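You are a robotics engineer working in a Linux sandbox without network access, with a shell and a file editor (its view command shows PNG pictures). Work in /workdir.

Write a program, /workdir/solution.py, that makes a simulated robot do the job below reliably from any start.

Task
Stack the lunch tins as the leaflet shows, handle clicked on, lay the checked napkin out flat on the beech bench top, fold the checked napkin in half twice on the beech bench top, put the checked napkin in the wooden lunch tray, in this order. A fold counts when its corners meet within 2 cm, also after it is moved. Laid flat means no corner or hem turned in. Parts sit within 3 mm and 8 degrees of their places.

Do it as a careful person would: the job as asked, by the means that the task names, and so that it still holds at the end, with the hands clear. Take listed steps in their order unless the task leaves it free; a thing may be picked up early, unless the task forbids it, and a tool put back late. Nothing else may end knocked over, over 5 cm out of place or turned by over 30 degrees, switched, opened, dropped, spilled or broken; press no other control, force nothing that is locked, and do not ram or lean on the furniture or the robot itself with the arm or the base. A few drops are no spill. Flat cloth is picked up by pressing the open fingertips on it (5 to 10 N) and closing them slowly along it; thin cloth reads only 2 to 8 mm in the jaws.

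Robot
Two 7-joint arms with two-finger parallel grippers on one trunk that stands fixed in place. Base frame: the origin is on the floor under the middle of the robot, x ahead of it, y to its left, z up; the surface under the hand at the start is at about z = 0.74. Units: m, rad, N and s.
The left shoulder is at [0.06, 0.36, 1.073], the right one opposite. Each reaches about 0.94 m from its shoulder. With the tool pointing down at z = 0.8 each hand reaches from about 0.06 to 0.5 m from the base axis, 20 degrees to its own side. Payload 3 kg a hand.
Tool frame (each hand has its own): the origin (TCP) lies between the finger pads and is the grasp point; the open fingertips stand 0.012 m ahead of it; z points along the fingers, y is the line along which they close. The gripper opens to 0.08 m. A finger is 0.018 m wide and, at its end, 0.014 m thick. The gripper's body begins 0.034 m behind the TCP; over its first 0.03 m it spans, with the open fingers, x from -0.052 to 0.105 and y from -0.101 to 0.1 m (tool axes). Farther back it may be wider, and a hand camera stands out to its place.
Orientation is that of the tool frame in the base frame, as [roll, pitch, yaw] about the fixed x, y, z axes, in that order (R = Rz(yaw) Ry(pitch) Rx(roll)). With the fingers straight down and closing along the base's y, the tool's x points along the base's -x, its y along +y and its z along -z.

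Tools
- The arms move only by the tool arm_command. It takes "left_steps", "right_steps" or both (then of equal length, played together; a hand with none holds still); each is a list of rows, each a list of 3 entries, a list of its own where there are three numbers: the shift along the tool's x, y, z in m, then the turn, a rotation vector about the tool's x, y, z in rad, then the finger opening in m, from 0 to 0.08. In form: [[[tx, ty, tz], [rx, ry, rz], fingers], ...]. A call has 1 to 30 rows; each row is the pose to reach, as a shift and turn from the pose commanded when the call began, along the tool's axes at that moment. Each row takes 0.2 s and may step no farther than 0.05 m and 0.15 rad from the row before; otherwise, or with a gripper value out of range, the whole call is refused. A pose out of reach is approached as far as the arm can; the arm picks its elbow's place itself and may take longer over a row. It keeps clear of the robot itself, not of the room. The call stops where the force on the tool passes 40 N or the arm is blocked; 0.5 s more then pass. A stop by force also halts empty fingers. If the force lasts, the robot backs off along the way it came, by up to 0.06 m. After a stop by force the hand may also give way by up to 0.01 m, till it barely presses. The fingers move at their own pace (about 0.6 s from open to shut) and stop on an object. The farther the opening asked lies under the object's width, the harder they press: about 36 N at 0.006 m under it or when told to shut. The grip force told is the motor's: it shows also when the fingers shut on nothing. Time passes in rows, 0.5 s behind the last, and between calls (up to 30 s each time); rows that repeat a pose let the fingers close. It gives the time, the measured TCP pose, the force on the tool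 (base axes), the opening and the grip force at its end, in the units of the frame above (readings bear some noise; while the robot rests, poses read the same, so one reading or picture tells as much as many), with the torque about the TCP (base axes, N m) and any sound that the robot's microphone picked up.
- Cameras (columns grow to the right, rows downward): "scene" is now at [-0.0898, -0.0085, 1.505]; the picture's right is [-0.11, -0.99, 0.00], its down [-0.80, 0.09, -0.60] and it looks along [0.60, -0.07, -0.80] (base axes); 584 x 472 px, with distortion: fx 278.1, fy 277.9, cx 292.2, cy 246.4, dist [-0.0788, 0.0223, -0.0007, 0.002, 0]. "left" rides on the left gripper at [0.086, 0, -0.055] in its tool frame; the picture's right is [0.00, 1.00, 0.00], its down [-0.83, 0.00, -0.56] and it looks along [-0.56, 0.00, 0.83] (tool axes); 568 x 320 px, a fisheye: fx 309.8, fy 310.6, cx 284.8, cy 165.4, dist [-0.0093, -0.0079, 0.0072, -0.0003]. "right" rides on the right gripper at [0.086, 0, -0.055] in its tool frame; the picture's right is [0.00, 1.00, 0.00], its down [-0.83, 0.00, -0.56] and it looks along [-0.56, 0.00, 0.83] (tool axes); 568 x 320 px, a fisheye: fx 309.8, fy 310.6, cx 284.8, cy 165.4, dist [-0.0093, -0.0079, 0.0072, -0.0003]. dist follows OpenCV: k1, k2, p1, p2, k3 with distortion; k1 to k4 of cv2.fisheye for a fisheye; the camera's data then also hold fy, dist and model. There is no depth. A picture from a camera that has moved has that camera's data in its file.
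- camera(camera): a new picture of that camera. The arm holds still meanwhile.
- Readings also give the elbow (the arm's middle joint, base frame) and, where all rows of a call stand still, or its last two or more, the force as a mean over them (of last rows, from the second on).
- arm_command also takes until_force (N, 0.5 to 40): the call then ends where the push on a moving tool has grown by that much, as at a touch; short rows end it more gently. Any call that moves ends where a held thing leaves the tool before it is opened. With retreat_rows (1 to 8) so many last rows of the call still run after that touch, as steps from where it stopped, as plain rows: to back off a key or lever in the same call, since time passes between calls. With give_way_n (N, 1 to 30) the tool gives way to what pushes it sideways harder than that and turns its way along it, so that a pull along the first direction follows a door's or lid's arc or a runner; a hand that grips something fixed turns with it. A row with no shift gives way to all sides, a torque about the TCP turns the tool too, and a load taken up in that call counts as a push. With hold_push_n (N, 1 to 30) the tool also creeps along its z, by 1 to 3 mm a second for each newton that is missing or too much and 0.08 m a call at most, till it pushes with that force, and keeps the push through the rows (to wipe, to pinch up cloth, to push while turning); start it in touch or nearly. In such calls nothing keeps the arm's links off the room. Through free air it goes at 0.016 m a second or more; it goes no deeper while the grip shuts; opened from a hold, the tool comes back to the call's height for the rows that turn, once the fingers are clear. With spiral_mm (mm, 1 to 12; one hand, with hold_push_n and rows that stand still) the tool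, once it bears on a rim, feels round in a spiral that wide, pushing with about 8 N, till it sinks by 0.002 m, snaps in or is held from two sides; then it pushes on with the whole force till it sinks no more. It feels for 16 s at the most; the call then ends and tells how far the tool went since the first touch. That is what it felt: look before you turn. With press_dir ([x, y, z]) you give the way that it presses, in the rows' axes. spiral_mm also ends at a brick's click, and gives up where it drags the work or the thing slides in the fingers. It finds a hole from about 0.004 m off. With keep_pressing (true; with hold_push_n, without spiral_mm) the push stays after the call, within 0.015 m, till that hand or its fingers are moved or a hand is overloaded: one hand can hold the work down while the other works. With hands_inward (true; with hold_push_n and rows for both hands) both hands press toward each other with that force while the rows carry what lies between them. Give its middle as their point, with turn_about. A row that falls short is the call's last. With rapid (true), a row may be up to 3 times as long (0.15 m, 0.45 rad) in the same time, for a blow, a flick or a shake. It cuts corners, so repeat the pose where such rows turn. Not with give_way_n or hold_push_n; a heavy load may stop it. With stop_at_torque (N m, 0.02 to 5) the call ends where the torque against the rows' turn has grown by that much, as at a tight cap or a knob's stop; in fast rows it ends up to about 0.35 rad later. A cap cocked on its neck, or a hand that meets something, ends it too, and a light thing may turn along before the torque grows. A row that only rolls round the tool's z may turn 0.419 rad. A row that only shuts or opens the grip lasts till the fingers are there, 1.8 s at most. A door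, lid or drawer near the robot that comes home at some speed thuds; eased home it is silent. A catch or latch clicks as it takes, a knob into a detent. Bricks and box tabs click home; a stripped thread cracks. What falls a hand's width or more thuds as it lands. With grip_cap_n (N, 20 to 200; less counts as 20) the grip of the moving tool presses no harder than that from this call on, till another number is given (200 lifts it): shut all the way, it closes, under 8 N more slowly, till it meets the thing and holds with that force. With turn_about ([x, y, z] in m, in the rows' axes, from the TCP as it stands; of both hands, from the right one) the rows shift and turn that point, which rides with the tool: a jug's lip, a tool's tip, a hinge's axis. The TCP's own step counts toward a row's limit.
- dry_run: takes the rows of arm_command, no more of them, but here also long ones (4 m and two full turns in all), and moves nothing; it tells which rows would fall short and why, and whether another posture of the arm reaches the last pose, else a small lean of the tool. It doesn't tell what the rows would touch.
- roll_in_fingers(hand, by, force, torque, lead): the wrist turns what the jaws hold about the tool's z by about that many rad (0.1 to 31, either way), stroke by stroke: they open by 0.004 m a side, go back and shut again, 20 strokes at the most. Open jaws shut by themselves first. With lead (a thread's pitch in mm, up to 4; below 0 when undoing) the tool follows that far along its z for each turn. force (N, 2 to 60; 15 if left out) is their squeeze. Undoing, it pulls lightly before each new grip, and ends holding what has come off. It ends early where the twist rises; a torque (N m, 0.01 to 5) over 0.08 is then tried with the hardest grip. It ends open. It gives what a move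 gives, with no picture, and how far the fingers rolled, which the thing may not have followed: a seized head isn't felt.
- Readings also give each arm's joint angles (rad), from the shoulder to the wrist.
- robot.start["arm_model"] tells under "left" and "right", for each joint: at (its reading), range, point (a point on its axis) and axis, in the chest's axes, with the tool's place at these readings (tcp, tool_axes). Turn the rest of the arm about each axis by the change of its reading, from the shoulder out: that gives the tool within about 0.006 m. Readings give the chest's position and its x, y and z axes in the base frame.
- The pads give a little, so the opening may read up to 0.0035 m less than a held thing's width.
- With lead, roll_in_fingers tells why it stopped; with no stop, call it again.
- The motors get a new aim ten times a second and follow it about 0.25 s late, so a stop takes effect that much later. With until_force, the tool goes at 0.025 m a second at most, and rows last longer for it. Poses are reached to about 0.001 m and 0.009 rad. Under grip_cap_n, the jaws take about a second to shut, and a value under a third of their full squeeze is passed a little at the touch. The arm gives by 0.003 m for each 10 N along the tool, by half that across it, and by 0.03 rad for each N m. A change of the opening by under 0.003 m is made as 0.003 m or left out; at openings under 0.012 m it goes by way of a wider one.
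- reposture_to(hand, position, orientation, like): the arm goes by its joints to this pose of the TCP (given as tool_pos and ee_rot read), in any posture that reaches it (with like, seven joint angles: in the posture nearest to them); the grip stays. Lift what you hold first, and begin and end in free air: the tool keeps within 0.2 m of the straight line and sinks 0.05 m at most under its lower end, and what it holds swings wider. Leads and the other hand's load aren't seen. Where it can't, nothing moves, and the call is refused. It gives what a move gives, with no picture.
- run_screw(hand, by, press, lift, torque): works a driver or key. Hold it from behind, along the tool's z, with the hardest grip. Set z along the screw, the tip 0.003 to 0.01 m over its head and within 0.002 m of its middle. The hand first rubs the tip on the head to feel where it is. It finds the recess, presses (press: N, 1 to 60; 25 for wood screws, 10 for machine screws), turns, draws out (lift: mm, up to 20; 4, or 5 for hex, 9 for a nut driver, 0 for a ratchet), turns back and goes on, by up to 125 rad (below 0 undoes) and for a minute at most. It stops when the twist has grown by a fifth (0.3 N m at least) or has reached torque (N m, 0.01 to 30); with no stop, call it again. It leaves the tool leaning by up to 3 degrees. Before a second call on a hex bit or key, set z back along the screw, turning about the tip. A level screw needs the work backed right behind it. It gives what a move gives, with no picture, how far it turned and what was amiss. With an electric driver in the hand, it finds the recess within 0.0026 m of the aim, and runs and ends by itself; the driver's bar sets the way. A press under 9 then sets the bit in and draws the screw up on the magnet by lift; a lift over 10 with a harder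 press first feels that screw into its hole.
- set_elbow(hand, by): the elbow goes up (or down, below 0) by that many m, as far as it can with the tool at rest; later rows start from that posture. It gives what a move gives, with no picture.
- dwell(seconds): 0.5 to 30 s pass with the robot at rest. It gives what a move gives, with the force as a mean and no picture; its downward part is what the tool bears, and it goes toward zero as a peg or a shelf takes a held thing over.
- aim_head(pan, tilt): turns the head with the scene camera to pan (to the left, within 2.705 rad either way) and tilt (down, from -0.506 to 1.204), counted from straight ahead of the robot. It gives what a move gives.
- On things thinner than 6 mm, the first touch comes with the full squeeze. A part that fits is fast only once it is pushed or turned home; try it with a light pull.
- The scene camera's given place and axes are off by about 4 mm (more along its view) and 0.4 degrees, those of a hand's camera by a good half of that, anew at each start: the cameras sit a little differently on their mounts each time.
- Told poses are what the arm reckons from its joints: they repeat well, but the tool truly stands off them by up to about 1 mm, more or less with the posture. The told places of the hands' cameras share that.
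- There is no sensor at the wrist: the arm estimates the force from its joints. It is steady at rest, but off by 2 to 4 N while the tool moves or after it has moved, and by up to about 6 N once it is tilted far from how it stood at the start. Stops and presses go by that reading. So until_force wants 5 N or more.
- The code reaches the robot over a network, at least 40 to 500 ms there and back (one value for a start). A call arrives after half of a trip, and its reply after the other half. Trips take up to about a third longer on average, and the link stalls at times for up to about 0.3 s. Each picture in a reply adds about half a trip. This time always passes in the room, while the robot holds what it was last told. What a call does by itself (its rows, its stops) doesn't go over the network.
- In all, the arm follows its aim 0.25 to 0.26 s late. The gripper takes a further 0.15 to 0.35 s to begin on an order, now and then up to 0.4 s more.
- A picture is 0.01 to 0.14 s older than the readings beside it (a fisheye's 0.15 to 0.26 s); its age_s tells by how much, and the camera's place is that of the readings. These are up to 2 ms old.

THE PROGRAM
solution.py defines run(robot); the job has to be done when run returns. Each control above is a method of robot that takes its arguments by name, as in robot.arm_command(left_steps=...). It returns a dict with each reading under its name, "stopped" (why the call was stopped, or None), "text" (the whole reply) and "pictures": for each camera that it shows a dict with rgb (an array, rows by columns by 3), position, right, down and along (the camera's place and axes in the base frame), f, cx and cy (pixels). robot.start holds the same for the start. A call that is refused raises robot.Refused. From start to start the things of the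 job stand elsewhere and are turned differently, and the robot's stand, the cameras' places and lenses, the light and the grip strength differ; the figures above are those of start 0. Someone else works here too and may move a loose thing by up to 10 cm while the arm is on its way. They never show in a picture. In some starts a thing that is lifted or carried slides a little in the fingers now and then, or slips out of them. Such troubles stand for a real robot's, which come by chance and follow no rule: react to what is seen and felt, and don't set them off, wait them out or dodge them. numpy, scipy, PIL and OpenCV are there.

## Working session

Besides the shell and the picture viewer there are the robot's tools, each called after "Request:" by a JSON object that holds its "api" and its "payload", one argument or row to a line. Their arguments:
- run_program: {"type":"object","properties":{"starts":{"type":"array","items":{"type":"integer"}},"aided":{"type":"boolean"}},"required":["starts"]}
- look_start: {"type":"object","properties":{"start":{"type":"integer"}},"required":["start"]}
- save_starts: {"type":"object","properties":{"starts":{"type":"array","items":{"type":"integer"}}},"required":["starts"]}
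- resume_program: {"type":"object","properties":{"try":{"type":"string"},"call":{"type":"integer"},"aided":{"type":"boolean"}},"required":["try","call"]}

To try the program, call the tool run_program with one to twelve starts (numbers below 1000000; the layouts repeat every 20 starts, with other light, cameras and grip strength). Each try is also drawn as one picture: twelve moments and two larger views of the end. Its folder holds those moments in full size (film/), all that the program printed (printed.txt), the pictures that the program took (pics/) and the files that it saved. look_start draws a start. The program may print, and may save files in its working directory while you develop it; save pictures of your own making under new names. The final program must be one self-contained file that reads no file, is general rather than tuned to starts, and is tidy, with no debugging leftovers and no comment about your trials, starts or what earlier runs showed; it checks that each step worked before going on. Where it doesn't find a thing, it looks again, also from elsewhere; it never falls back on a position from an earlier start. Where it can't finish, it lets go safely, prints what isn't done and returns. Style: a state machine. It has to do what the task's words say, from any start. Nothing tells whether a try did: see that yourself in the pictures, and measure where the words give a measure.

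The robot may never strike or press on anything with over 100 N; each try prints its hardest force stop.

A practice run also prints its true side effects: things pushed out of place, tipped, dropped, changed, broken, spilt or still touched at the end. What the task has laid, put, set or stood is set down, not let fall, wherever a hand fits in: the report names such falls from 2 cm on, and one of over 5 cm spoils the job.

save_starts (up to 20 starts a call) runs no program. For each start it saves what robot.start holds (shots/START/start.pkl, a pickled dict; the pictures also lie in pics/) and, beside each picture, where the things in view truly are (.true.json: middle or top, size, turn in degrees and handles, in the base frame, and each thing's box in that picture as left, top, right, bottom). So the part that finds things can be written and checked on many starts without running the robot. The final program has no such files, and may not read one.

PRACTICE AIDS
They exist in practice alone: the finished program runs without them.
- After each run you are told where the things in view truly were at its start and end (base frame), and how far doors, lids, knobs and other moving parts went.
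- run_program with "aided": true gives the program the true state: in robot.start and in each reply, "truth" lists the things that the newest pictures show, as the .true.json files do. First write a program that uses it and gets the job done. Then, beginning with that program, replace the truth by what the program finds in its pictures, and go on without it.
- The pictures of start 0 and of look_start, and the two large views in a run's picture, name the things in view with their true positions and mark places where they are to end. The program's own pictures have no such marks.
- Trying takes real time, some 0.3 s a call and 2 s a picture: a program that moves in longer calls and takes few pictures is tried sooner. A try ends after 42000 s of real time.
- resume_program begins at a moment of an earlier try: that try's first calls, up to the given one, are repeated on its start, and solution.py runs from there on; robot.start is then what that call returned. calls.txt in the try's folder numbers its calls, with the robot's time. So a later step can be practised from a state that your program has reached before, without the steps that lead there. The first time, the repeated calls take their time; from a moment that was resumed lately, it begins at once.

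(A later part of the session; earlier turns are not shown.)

```bash
cd /workdir; ls; ls dev; wc -l dev/p[0-9]*.py
```

```text
__pycache__
dev
pics
runs
shots
solution.py
start0
a.png
b.png
build.sh
dbg.py
ed.py
exp1.py
f2.sh
last.sh
layouts.py
lg.sh
lib0.py
m.py
mk.sh
mont.png
mont.py
old_p6_v1.py
old_p6_v2.py
old_p7_v10.py
old_p7_v2.py
old_p7_v3.py
old_p7_v4.py
old_p7_v4b.py
old_p7_v5.py
old_p7_v6.py
old_p7_v7.py
old_p7_v8.py
old_p7_v9.py
old_p9_v7.py
p1_core.py
p2_arms.py
p3_room.py
p4_partsee.py
p5_tins.py
p6_clothsee.py
p7_napkin.py
p8_tray.py
p9_job.py
t_bias.py
t_cl.py
t_crop.py
t_d.py
t_dims.py
t_far.py
t_find.py
t_fit.py
t_geo.py
t_h2.py
t_h3.py
t_h4.py
t_h5.py
t_h6.py
t_h7.py
t_handle.py
t_heap.py
t_held.py
t_hem.py
t_inhand.py
t_leaf.py
t_len.py
t_lid2.py
t_mix.py
t_mock.py
t_moved.py
t_pair.py
t_plan.py
t_plan2.py
t_raw.py
t_room.py
t_room2.py
t_seg.py
t_show.py
t_show2.py
t_smoke.py
t_strip.py
t_strip2.py
t_sv.py
t_tray.py
t_ver.py
t_ver2.py
t_ver3.py
t_ver4.py
t_ver5.py
t_z.py
tl.py
v.sh
vis.py
x_29.py
x_30.py
x_33.py
x_34.py
x_35.py
x_36.py
x_37.py
x_40.py
x_41.py
x_43.py
x_45.py
x_46.py
x_47.py
x_48.py
x_49.py
x_50.py
x_51.py
x_52.py
x_54.py
x_55.py
x_57.py
x_all.py
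x_cloth2.py
x_cloth3.py
x_f1.py
x_f2.py
x_f3.py
x_f4.py
x_f5.py
x_f6.py
x_k1.py
x_lib.py
x_nap.py
x_r1.py
x_room.py
x_survey.py
x_t1.py
x_t2.py
x_v.py
   258 dev/p1_core.py
   133 dev/p2_arms.py
   124 dev/p3_room.py
   220 dev/p4_partsee.py
   330 dev/p5_tins.py
   179 dev/p6_clothsee.py
   607 dev/p7_napkin.py
    73 dev/p8_tray.py
   117 dev/p9_job.py
  2041 total
```

```bash
cd /workdir/dev; cat p7_napkin.py
```

```text
# ---------------------------------------------------------------- handling the napkin

ONE_LAYER = 0.0012
TWO_LAYERS = 0.00235
CLOSE_PITCH = 0.2
CLOSE_SPAN = 0.143
HALF = NAPKIN / 2
GATHER = 0.033
PACKET_GATHER = 0.022
PACKET_ROLL = 0.0022
RIDGE_OPENING = 0.045
RIDGE_SPAN = NAPKIN - 0.056
HUMP_DRAG = 0.05


@dataclass(frozen=True)
class Lay:
    """A way to lay down cloth that hangs from both hands; side tells which way across their line they draw it."""
    middle: np.ndarray
    angle: float
    side: int
    span: float
    length: float
    pitch: float = 0.0
    extra: float = 0.11
    drop: float = 0.004
    floor: float = BENCH_Z
    twists: tuple = (0.0, 0.0)

    @property
    def way(self):
        return across(heading(self.angle)) * self.side

    @property
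    def end(self):
        return self.middle + self.way * (self.length - GATHER) / 2

    def path(self):
        """How far behind its last place and how high the held edge is; the lower edge meets the bench at a shallow angle."""
        return ((self.length + self.extra, self.length + 0.01), (self.length - 0.025, self.length - 0.02),
                (0.035, 0.022 + self.drop), (0, self.drop))

    def stations(self):
        """Poses of the hands from where the cloth hangs free to where it lies with its middle in place."""
        return [{hand: pose.within_reach(hand, min(0.08 + 2.5 * up, 2.5 * self.span, 0.6), heading(self.angle)) for hand, pose in pair(
            self.end - self.way * back, self.angle, self.span, self.floor + FINGERTIP + up, 0.0, self.pitch, self.twists).items()}
            for back, up in self.path()]

    def footprint(self, width):
        return rectangle(self.middle - self.way * self.extra / 3, self.angle, width, self.length + GATHER + self.extra / 1.5)

    def corners(self, width, way):
        """The left and right corner of the laid cloth's edge that faces a way."""
        return edge_toward(rectangle(self.middle, self.angle, width, self.length + GATHER)[::6], way)


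def edge_toward(quad, way):
    """The left and right corner of a four-sided figure's edge that faces a way."""
    ends = sorted(np.argsort(quad @ way)[2:], key=lambda k: -quad[k, 1])
    return [Corner(quad[k], unit(unit(quad[k - 1] - quad[k]) + unit(quad[k - 3] - quad[k])), np.pi / 2, 0) for k in ends]


class Napkin:
    """Lays the napkin out, folds it and puts it in the tray."""

    def __init__(self, arms, room):
        self.arms, self.room = arms, room
        board_edge = room.board.rim()[:, 1].min()
        self.site = vec(max(0.565, room.near + 0.24), min(board_edge - 0.25, room.right + 0.52))
        self.last_seen = self.site
        self.rest = Pose(vec(0.45, self.site[1] + 0.45, 1.1), -0.5)
        self.trail_start = vec(max(0.42, room.near + 0.11), self.site[1] + 0.17)
        self.trail_way = unit(self.site + (0.08, -0.33) - self.trail_start)
        self.quad = self.strip = self.packet = self.open_side = self.open_corner = None
        self.rounds = 0
        self.berth = self.plan_berth()

    # ------------------------------------------------------------ looking

    def glance(self, hand, at, half, cell=0.0012):
        return Cloth(Plan(self.arms.look(hand), at, half, self.room.level(at) + 0.002, cell))

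    def look(self, at=None, distance=0.58):
        """The whole napkin from above; if it is cut off or missing, from other places too."""
        places = [self.last_seen if at is None else at, self.site, self.room.tray.centre, self.site + (-0.15, 0.15),
                  self.site + (0.15, 0.0)]
        cloth = None
        for attempt in range(7):
            place = places.pop(0)
            views = (viewpoint(vec(place + (0.04 * distance, 0), BENCH_Z), distance, 0.0, slant)
                     for slant in (0.1, 0.2, 0.0, 0.3, 0.4, -0.1, 0.5))
            view, _ = best(views, lambda pose: pose.reach("right"), 0.01)
            self.arms.travel({"right": view, "left": self.rest}, self.room, leeway=0.2)
            for hand in HANDS:
                self.arms.unwind(hand)
            cloth = self.glance("right", place, 0.55 * distance, distance / 400)
            if cloth.area and (not cloth.cut.any() or attempt >= 2):
                self.last_seen = cloth.middle
                return cloth
            if cloth.area:
                places.insert(0, cloth.middle + (0.02 * attempt, 0))
            distance = min(distance * 1.25, 0.62)
            if not places:
                break
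        raise Trouble("the napkin is not to be seen")

    def close_look(self, hand, corner):
        """A corner as the hand that hovers over it sees it, and the cloth round it."""
        cloth = self.glance(hand, corner.tip, 0.12, 0.0008)
        near = [k for k in cloth.corners if dist(k.tip, corner.tip) < 0.03]
        return min(near, key=lambda k: dist(k.tip, corner.tip), default=corner), cloth

    # ------------------------------------------------------------ taking and laying

    def holds(self, hand, least=ONE_LAYER):
        return self.arms.pose[hand].opening == 0 and least < self.arms.width(hand) < 0.03

    def press(self, grips, inward=None, force=8):
        """Set the open fingertips on the cloth and shut them; with inward, in small steps while the inner finger stays put."""
        arms = self.arms
        arms.follow({hand: [grip.shifted(z=0.011), grip] for hand, grip in grips.items()}, ease=3)
        rows = {hand: [grip] * 5 + [grip.but(opening=0.0)] for hand, grip in grips.items()}
        if inward is not None:
            wide = next(iter(grips.values())).opening
            openings = wide * vec(0.8, 0.6, 0.4, 0.2, np.zeros(5))
            rows = {hand: [grip] * 4 + [grip.but(opening=opening).shifted(*inward * (wide - max(before, 0.003)) / 2)
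                                        for opening, before in zip(openings, (wide, *openings))] for hand, grip in grips.items()}
        arms.play(rows, hold_push_n=force, grip_cap_n=25)
        if max(arms.width(hand) for hand in grips) > 0.006:
            arms.play({hand: [arms.pose[hand].but(opening=0.0)] * 3 for hand in grips}, hold_push_n=force)

    def hover(self, grips):
        """Bring the open hands just over their grips; gives these at the height where the fingertips touch."""
        grips = {hand: grip.at_height(self.room.level(grip.point[:2]) + FINGERTIP + 0.0015 + 0.009 * np.hypot(*grip.lean))
                 for hand, grip in grips.items()}
        self.arms.travel({hand: grip.shifted(z=0.085) for hand, grip in grips.items()}, self.room)
        self.arms.follow({hand: [grip.shifted(z=0.03)] for hand, grip in grips.items()})
        return grips

    def lift_off(self, hands):
        """Lift the shut hands a little; tells whether they all hold cloth."""
        arms = self.arms
        arms.play(arms.rows({hand: [arms.pose[hand].but(opening=0.0).shifted(z=z) for z in (0.015, 0.04)] for hand in hands}, 0.13))
        return all(self.holds(hand) for hand in hands)

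    def pinch(self, grips, inward=None, force=8):
        """Take cloth off the bench and lift it a little; across a long edge, one hand shuts after the other."""
        grips = self.hover(grips)
        if inward is not None and len(grips) == 2 and self.span() > HALF:
            self.press({"right": grips["right"]}, inward, force)
            slack = unit(grips["left"].point - grips["right"].point)[:2] * 0.004
            self.arms.play({"right": [self.arms.pose["right"].but(opening=0.0).shifted(*slack, 0.007)]})
            self.press({"left": grips["left"]}, inward, force)
        else:
            self.press(grips, inward, force)
        return self.lift_off(list(grips))

    def hem_grip(self, hand, spot, inward, yaw, gather=GATHER, thickness=0.0012):
        """A grip across an edge: one finger just outside it on the bench, the other on the cloth."""
        opening = gather + 0.011
        roll = -thickness / (opening + 0.009) * across(inward)
        return Pose(vec(spot + inward * (gather - opening / 2), self.room.level(spot) + FINGERTIP),
                    nearest_angle(yaw, -SIDE[hand] * 1.2, 2 * np.pi), opening, roll)

    def tip_grip(self, hand, corner, side, upper=False):
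        """A grip across one hem of a corner and the way it closes; for the upper layer alone, a leaned one beside it."""
        hem = corner.hem(side)
        inward = -side * across(hem)
        grip = self.hem_grip(hand, corner.tip + hem * 0.016, inward, bearing(hem))
        if upper:
            return Pose(grip.point + vec(hem * 0.006 + inward * 0.023, 0), grip.yaw, 0.036).pitched(CLOSE_PITCH), None
        return grip, inward

    def take_one_layer(self, hand, grip, inward):
        if self.pinch({hand: grip}, inward) and (inward is None or not self.holds(hand, TWO_LAYERS)):
            return True
        self.put_back([hand])
        return False

    def edge_grips(self, left, right, cloths=None):
        """Grips of both hands across the edge between two corners, the way they close, and the side the edge faces."""
        edge, length = unit(right.tip - left.tip), dist(right.tip, left.tip)
        side = np.sign(across(edge) @ (left.inward + right.inward))
        inward = across(edge) * side
        span, pitch, *fold = (length - 0.032, 0.0) if length > 0.25 else (CLOSE_SPAN, CLOSE_PITCH, PACKET_GATHER, PACKET_ROLL)
        grips = {}
        for hand, pose in pair((left.tip + right.tip) / 2, bearing(-edge), span, 0).items():
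            spot = cloths[hand].edge_at(pose.point[:2], inward) if cloths else None
            grips[hand] = self.hem_grip(hand, pose.point[:2] if spot is None else spot, inward, pose.yaw, *fold).pitched(pitch)
        return grips, inward, side

    def take_edge(self, left, right, least=ONE_LAYER):
        """Both hands take an edge after a close look at its ends; gives the side it faces, or 0 if they missed."""
        grips = self.edge_grips(left, right)[0]
        apart = 0.05 * (dist(left.tip, right.tip) < 0.25)
        self.arms.travel({hand: grip.shifted(*-apart * heading(grip.yaw), 0.12) for hand, grip in grips.items()}, self.room)
        corners, cloths = zip(self.close_look("left", left), self.close_look("right", right))
        grips, inward, side = self.edge_grips(*corners, dict(zip(HANDS, cloths)))
        if self.pinch(grips, inward) and all(self.holds(hand, least) for hand in HANDS):
            return side
        self.put_back(HANDS)
        return 0

    def corner_grip(self, hand, corner, depth, opening):
        spot = corner.tip + corner.inward * depth
        return Pose(vec(spot, self.room.level(spot) + FINGERTIP), easy_yaw(hand, bearing(corner.inward)), opening)

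    def release(self, hands, outward=(0.0, 0.0)):
        """Open the hands, with the inner fingers staying put, and lift them."""
        arms = self.arms
        start = {hand: arms.pose[hand] for hand in hands}
        arms.play({hand: [pose.but(opening=0.034).shifted(*np.multiply(outward, by)) for by in (0, 0.008, 0.015)]
                   for hand, pose in start.items()})
        arms.follow({hand: [arms.pose[hand].shifted(z=z) for z in (0.03, 0.09)] for hand in hands}, leeway=0.2)

    def put_back(self, hands):
        """Set down what was only just lifted."""
        self.arms.follow({hand: [self.arms.pose[hand].shifted(z=-0.025)] for hand in hands}, ease=2)
        self.release(hands)

    def let_go(self):
        """After trouble: lower what is still held onto the free bench and open the hands."""
        arms = self.arms
        arms.pose = {hand: arms.measured(hand) for hand in HANDS}
        holding = [hand for hand in HANDS if self.holds(hand)]
        for hand in HANDS:
            if hand not in holding:
                pose = arms.pose[hand].but(opening=0.04)
                aside = Pose(vec(0.45, self.site[1] + 0.45 * SIDE[hand], 1.1), -0.5 * SIDE[hand])
                arms.go(hand, pose, pose.at_height(max(pose.point[2], 1.0)), aside, leeway=1)
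        if holding:
            shift = self.site - np.mean([arms.pose[hand].point[:2] for hand in holding], 0)
            high = {hand: arms.pose[hand].at_height(max(arms.pose[hand].point[2], 1.0)) for hand in holding}
            low = {hand: pose.shifted(*shift) for hand, pose in high.items()}
            arms.follow({hand: [high[hand], low[hand], low[hand].at_height(0.8)] for hand in holding}, leeway=1)
            self.release(holding)
        self.last_seen = self.site

    def ease(self, lay):
        stations = lay.stations()
        between = [{hand: stations[1][hand].toward(stations[2][hand], share) for hand in HANDS} for share in (0.3, 0.6, 0.85)]
        return min(self.room.ease(poses) for poses in stations + between) + 0.005

    def plan_lay(self, wishes, width, leeway=0.3, step=0.02, then=lambda lay: 1):
        """The lay nearest to a wished one that suits both arms and what follows, with the cloth on the free bench."""
        def margin(lay):
            gap = self.room.floor_gap(lay.footprint(width))
            for test in (then, self.ease):
                gap = gap - 0.02 if gap < -0.02 else min(gap, test(lay))
            return gap

        changes = product(np.arange(-4, 5) * step, np.arange(-4, 5) * step, np.arange(-2, 3) * leeway / 2)
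        changes = sorted(changes, key=lambda c: np.hypot(c[0], c[1]) + 0.15 * abs(c[2]))
        lay, ease = best((replace(wish, middle=wish.middle + (x, y), angle=wish.angle + twist)
                          for x, y, twist in changes for wish in wishes), margin)
        log('  plan', lay.middle, np.degrees(lay.angle), lay.side, ease)
        return lay

    def hoist(self, lay):
        """Lift the cloth in both hands till it hangs, and bring it to where the lay begins."""
        arms = self.arms
        first = lay.stations()[0]
        left, right = (arms.pose[hand].point for hand in HANDS)
        middle, span = (left + right) / 2, dist(left, right)
        angle = nearest_angle(bearing(left - right), np.pi / 2, 2 * np.pi)
        twists = vec(arms.pose["left"].yaw + np.pi, arms.pose["right"].yaw) - angle
        goal = (first["left"].point + first["right"].point) / 2
        top = max(goal[2] + 0.04, middle[2])
        route = [{hand: arms.pose[hand].at_height(middle[2] + min(0.14, top - middle[2])) for hand in HANDS}]
        for share in (0.25, 0.5, 0.75, 0.97):
            z, line = min(top, route[0]["left"].point[2] + 0.5 * share), angle + (lay.angle - angle) * share
            poses = pair(middle[:2] + (goal - middle)[:2] * share, line, span + (lay.span - span) * share, z, 0.0, lay.pitch,
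                         twists + (lay.twists - twists) * share)
            route.append({hand: pose.within_reach(hand, min(2.5 * span, 0.6), heading(line)) for hand, pose in poses.items()})
        self.draw(route + [first])

    def draw(self, stations, **options):
        self.arms.follow({hand: [poses[hand] for poses in stations] for hand in HANDS}, leeway=0.03, **options)
        if not all(self.holds(hand) for hand in HANDS):
            raise Trouble("the napkin slipped")
< truncated lines 283-340 >
...ade)

    def take_far_end(self, least):
        """The left hand takes the trailing corner if that is far enough from the right one; gives its twist, or None."""
        way, held = self.trail_way, self.arms.pose["right"]
        near = self.trail_start + way * 0.14
        view = viewpoint(vec(near, BENCH_Z), 0.34, bearing(way), 0.45).within_reach("left")
        for attempt in range(3):
            self.arms.travel({"left": view}, self.room, leeway=0.1)
            cloth = self.glance("left", near, 0.24)
            if not len(cloth.outline):
                break
            tip = cloth.outline[np.argmin(cloth.outline @ way)]
            ends = [k for k in cloth.corners if (k.tip - tip) @ way < 0.025 and k.inward @ way > 0.5]
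            end = max(ends, key=lambda k: k.grade, default=Corner(tip, way, np.pi / 2, 0))
            scoop = self.corner_grip("left", end, 0.03 + 0.003 * attempt, 0.065)
            grips = [(*self.tip_grip("left", end, side), side * np.pi / 4)
                     for side in cloth.sides(end) if end.grade > 0.5 and not attempt] + [(scoop, None, 0.0)]
            (grip, inward, twist), ease = best(grips, lambda entry: self.room.ease({"left": entry[0], "right": held}), 0)
            log('  span', dist(scoop.point, held.point), end.grade, twist)
            if dist(scoop.point, held.point) < least or ease < -0.01:
                break
            if self.pinch({"left": grip}, inward):
                return twist
            self.release(["left"])
        return None

    def take_diagonal(self, cloth):
        """Get opposite corners into the hands; gives the twists of both."""
        corners = sorted(cloth.corners, key=lambda k: 1.5 * k.tip[1] - k.grade if self.open_corner is None else -k.tip @ self.open_corner)
        for least in (0.355, 0.355, 0.345, 0.3):
            twist = self.take_first_corner(corners)
            self.draw_out(twist)
            left_twist = self.take_far_end(least)
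            if left_twist is not None:
                return left_twist, twist
            corners = self.leave_on_trail(twist)
        raise Trouble("no opposite corners were caught")

    def take_apex(self, lay):
        """The left hand takes the upper point of the triangle; gives the side to which its hem faces."""
        near = lay.middle - lay.way * 0.1
        held = self.arms.pose["right"]
        view = viewpoint(vec(near, BENCH_Z), 0.3, bearing(held.point[:2] - near), 0.55).within_reach("left")
        for upper in (False, True, False, True):
            self.arms.travel({"left": view}, self.room, leeway=0.1)
            corners = self.glance("left", near, 0.2).corners
            if not corners:
                break
            apex = max(corners, key=lambda k: 0.05 * k.grade - k.tip @ lay.way)
            side = max((-1, 1), key=lambda s: apex.hem(s) @ (held.point[:2] - apex.tip))
            grip, inward = self.tip_grip("left", apex, side, upper)
            grip, ease = best([grip, grip.pitched(0.1 if upper else CLOSE_PITCH)],
                              lambda g: self.room.ease({"left": g, "right": held}))
            if ease < -0.01:
                break
            if self.take_one_layer("left", grip, inward):
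                return -side
        raise Trouble("no second corner was caught")

    def open_up(self, cloth):
        """From a heap by way of a triangle to two neighbouring corners."""
        twists = self.take_diagonal(cloth)
        span = min(self.span() + 0.01, 0.435)
        wish = Lay(self.site + (0.006, 0), np.radians(80), -1, span, 0.245, CLOSE_PITCH, 0.04, 0.031, twists=twists)
        lay = self.plan_lay([wish], span - 0.05, 0.1)
        self.lay(lay, ["left"])
        side = self.take_apex(lay)
        self.spread(side, 0.31, twists[1] - side * np.pi / 4 if twists[1] else 0.0)

    def lay_again(self, cloth):
        """Lay the napkin anew from its neatest hem; tells whether one was within reach."""
        def margin(ends):
            grips = self.edge_grips(*ends)[0]
            left, right = (grips[hand].point[:2] for hand in HANDS)
            return min(self.room.ease(grips), left[1] - right[1] + 0.1, self.room.floor_gap(np.array([left, right])) - 0.02)

        for hem in cloth.hems():
            ends, ease = best((hem, hem[::-1]), margin, 1)
            if ease > -0.008:
                side = self.take_edge(*ends)
                if side:
                    self.spread(side, 0.316)
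                return True
        return False

    def flatten(self):
        relays = 0
        self.rounds += 1
        for _ in range(9):
            cloth = self.look()
            quad = cloth.quad() if cloth.area > 0.95 * NAPKIN ** 2 else None
            match, lack = (0, NAPKIN) if quad is None else cloth.flatness(quad)
            log('flat?', cloth.area / NAPKIN ** 2, match, lack, len(cloth.hems()))
            if match > 0.5 and lack < 0.014 + 0.0015 * relays:
                return cloth
            if cloth.area > 0.62 * NAPKIN ** 2 and relays < 4 and self.lay_again(cloth):
                relays += 1
            else:
                relays = 0
                self.open_up(cloth)
        raise Trouble("the napkin does not lie flat")

    # ------------------------------------------------------------ folding

    def on_border(self, cloth, grips):
        """The grips moved, after a close look, onto the nearest border between the checks, and what the hands see."""
        along = unit(grips["left"].point - grips["right"].point)[:2]
        way = across(along)
        self.arms.travel({hand: grip.shifted(*SIDE[hand] * along * 0.01, 0.1) for hand, grip in grips.items()}, self.room)
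        spots = {hand: grip.point[:2] - SIDE[hand] * along * 0.025 for hand, grip in grips.items()}
        border = nearest_angle(0, np.angle(sum(np.exp(1j * cloth.phase(spot, way)) for spot in spots.values())))
        close = {hand: self.glance(hand, grips[hand].point[:2], 0.09, 0.0008) for hand in HANDS}
        beyond = {hand: nearest_angle(close[hand].phase(spots[hand], way) - border, 0, 2 * np.pi) for hand in HANDS}
        log('  border', [(round(nearest_angle(cloth.phase(spots[h], way) - border, 0, 2 * np.pi) / np.pi * CHECK * 1000), round(beyond[h] / np.pi * CHECK * 1000)) for h in HANDS])
        return {hand: grips[hand].shifted(*-way * CHECK * beyond[hand] / np.pi) for hand in HANDS}, close

    def fold_once(self, cloth):
        """Pinch a ridge along the middle, lift it so that the halves hang together, and lay them down."""
        def ridge(quad):
            depths = np.array([0.03, NAPKIN - 0.03]) / NAPKIN
            a, b = (cloth.halfway(*(quad[:2] + (quad[:1:-1] - quad[:2]) * depth)) for depth in depths)
            a, b = (crossing((a, unit(b - a)), fit_line(hem)) for hem in (quad[:2], quad[2:]))
            return pair((a + b) / 2, nearest_angle(bearing(b - a), np.pi / 2), dist(a, b) - 0.05, BENCH_Z + FINGERTIP, RIDGE_OPENING)

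        ridges = sorted((ridge(np.roll(cloth.quad(), k, 0)) for k in (0, 1)), key=lambda grips: -np.sin(grips["right"].yaw))
        self.strip = self.strip or self.plan_strip()
        if not self.pinch(self.on_border(cloth, best(ridges, self.room.ease, 0)[0])[0], force=10):
            self.put_back(HANDS)
            raise Trouble("the napkin's middle was not caught")
        self.lay(self.strip)
        self.open_corner = -self.strip.way - (0, 0.3)
        return self.folded(NAPKIN, HALF)

    def folded(self, length, width, leeway=0.0):
        """The folded napkin from above; it has to be of that size, with its checks undisturbed and no layer standing out."""
        cloth = self.look(distance=0.22 + 0.75 * length)
        quad = cloth.quad()
        if quad is not None:
            if dist(quad[0], quad[1]) < dist(quad[1], quad[2]):
                quad = np.roll(quad, 1, 0)
            excess = np.linalg.norm(quad - np.roll(quad, -1, 0), axis=1) - (length, width, length, width)
            match, lack = cloth.flatness(quad, (round(length / CHECK), round(width / CHECK)))
            log('folded', np.int32(excess * 1000), cloth.area / (length * width), match, lack)
            leeway = max(leeway, min(0.0015 * (self.rounds - 1), 0.005))
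            if max(abs(excess).max(), lack) < 0.0135 + leeway and match > 0.8 - 50 * leeway:
                self.quad = quad
                return cloth
        raise Trouble("the fold is not neat")

    @staticmethod
    def crosswise(hem, to_spine):
        """Grips across the once folded napkin, from a point of its open edge."""
        angle = nearest_angle(bearing(to_spine), np.pi / 2)
        return pair(hem + to_spine * (0.018 + CLOSE_SPAN / 2), angle, CLOSE_SPAN, BENCH_Z + FINGERTIP, RIDGE_OPENING, CLOSE_PITCH)

    def plan_strip(self):
        """Where to lay the once folded napkin, so that both hands can take it across its middle and drag it."""
        def crosswise_ease(lay):
            dragged = rectangle(lay.middle + lay.way * HUMP_DRAG, lay.angle, NAPKIN - 0.04, HALF)
            return min(self.room.floor_gap(dragged), *(
                self.room.ease(self.crosswise(lay.middle + lay.way * (drag - HALF / 2), lay.way)) for drag in (0, HUMP_DRAG)))

        wishes = [Lay(self.site, np.radians(angle), side, RIDGE_SPAN, 0.155) for angle in (140, 40) for side in (1, -1)]
        return self.plan_lay(wishes, NAPKIN, 0.26, then=crosswise_ease)

    def plan_packet(self):
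        """Where to lay the twice folded napkin, so that it can be taken by its last fold with the tray alongside."""
        later = replace(self.room, tray=self.berth)

        def beside_tray(lay):
            grips = self.edge_grips(*lay.corners(HALF, lay.way))[0]
            return min(self.berth.gap(rectangle(lay.middle, lay.angle, HALF, HALF)).min() - 0.005, later.ease(grips))

        wish = Lay(self.site + (-0.02, 0.08), np.pi / 2, 1, CLOSE_SPAN, 0.143, CLOSE_PITCH)
        return self.plan_lay([wish], HALF, 0.5, 0.025, beside_tray)

    def span(self):
        return dist(*(self.arms.pose[hand].point for hand in HANDS))

    def lay_packet(self, lay, leeway=0.0):
        """Lay down the twice folded napkin that hangs by its last fold."""
        self.lay(lay)
        self.open_corner = self.open_side * heading(lay.angle) - lay.way
        self.part_hands()
        self.folded(HALF, HALF, leeway)

    def raise_hump(self, grips, hem_hand, to_spine):
        """Get both layers into the hand at the open edge, where a pinch alone would take the upper one only.

        That hand pushes up a small hump and hovers astride it. The other one pinches the fold and drags it away,
        which makes the hump grow in both layers till the jaws can shut on it.
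        """
        arms = self.arms
        grips = self.hover(grips)
        arms.follow({hand: [grip.shifted(z=0.011), grip] for hand, grip in grips.items()}, ease=3)
        arms.play({hand: [grip] * 5 + [grip.but(opening=0.036)] * 8 if hand == hem_hand else [grip] * 8 + [grip.but(opening=0.0)] * 5
                   for hand, grip in grips.items()}, hold_push_n=8, grip_cap_n=25)
        z = arms.measured(hem_hand).point[2]
        raised = {hand: arms.pose[hand].at_height(z + (0.004 if hand == hem_hand else 0.01)) for hand in HANDS}
        astride = {**raised, hem_hand: raised[hem_hand].but(opening=0.05)}
        arms.follow({hand: [raised[hand]] * 2 + [astride[hand]] * 2 + [astride[hand].shifted(*to_spine * HUMP_DRAG)]
                     for hand in HANDS}, speed=0.05)
        arms.play({hem_hand: [arms.pose[hem_hand].but(opening=0.0)]})
        log('  jaws', [round(arms.width(h) * 1000, 1) for h in HANDS], hem_hand)

    def take_strip(self, cloth):
        """Both hands take the once folded napkin by a ridge across its middle."""
        spine, hem = sorted((self.quad[:2], self.quad[:1:-1]), key=lambda edge: -edge.mean(0) @ self.strip.way)
        to_spine = across(unit(spine[1] - spine[0]))
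        to_spine *= np.sign(to_spine @ self.strip.way)
        middle = crossing((cloth.halfway(*(0.8 * spine + 0.2 * hem)), to_spine), fit_line(hem))
        grips, close = self.on_border(cloth, self.crosswise(middle, to_spine))
        hem_hand = min(HANDS, key=lambda hand: grips[hand].point[:2] @ to_spine)
        middle = grips[hem_hand].point[:2] - to_spine * 0.018
        edges = [close[hem_hand].edge_at(middle + across(to_spine) * aside, to_spine) for aside in (-0.03, 0, 0.03)]
        depth = np.mean([(edge - middle) @ to_spine for edge in edges if edge is not None] or [0.0])
        log('  hem', hem_hand, round(depth * 1000))
        self.raise_hump({hand: grip.shifted(*to_spine * depth) for hand, grip in grips.items()}, hem_hand, to_spine)
        self.open_side = SIDE[hem_hand]
        if not self.lift_off(HANDS) or self.arms.width(hem_hand) > 0.008:
            self.put_back(HANDS)
            raise Trouble("the napkin's middle was not caught")

    def fold_twice(self, cloth):
        """The same as the first fold, across the middle of the strip."""
        self.packet = self.packet or self.plan_packet()
        self.take_strip(cloth)
        self.lay_packet(self.packet)

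    def part_hands(self):
        apart = unit(self.arms.pose["left"].point - self.arms.pose["right"].point)[:2] * 0.04
        raised = {hand: self.arms.pose[hand].shifted(z=0.1) for hand in HANDS}
        self.arms.follow({hand: [pose, pose.shifted(*SIDE[hand] * apart, 0.02)] for hand, pose in raised.items()}, leeway=0.2)

    # ------------------------------------------------------------ into the tray

    @staticmethod
    def tray_lay(tray):
        """A lay that draws the napkin's lower end in over the rim."""
        return Lay(tray.centre + heading(tray.yaw) * 0.004, tray.yaw + np.pi / 2, 1, CLOSE_SPAN, 0.165, CLOSE_PITCH, 0.075,
                   floor=TRAY_FLOOR + 0.002)

    def plan_berth(self):
        """The place farthest to the right where both hands reach into the tray."""
        def margin(tray):
            gap = self.room.floor_gap(tray.rim(), tray=False) + 0.012
            return gap - 0.02 if gap < 0 else min(gap, self.ease(self.tray_lay(tray)))

        places = product(np.arange(-0.41, -0.2, 0.015), np.arange(0.405, 0.57, 0.015), (0.0, 0.2, 0.35))
        berth, ease = best((Square(vec(x, y), yaw, TRAY_HALF) for y, x, yaw in places), margin, 0.01)
        log('  berth', berth.centre, berth.yaw, ease)
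        return berth

    def put_in_tray(self):
        self.last_seen = self.quad.mean(0)
        for _ in range(3):
            self.folded(HALF, HALF, 0.006)
            if self.take_edge(*edge_toward(self.quad, self.packet.way), TWO_LAYERS):
                return self.lay_packet(self.tray_lay(self.room.tray), 0.003)
            self.part_hands()
        raise Trouble("the folded napkin was not caught")

    def check_in_tray(self):
        self.last_seen = self.room.tray.centre
        self.folded(HALF, HALF, 0.01)
        if self.room.tray.gap(self.quad).max() > 0:
            raise Trouble("the napkin is not inside the tray")
```

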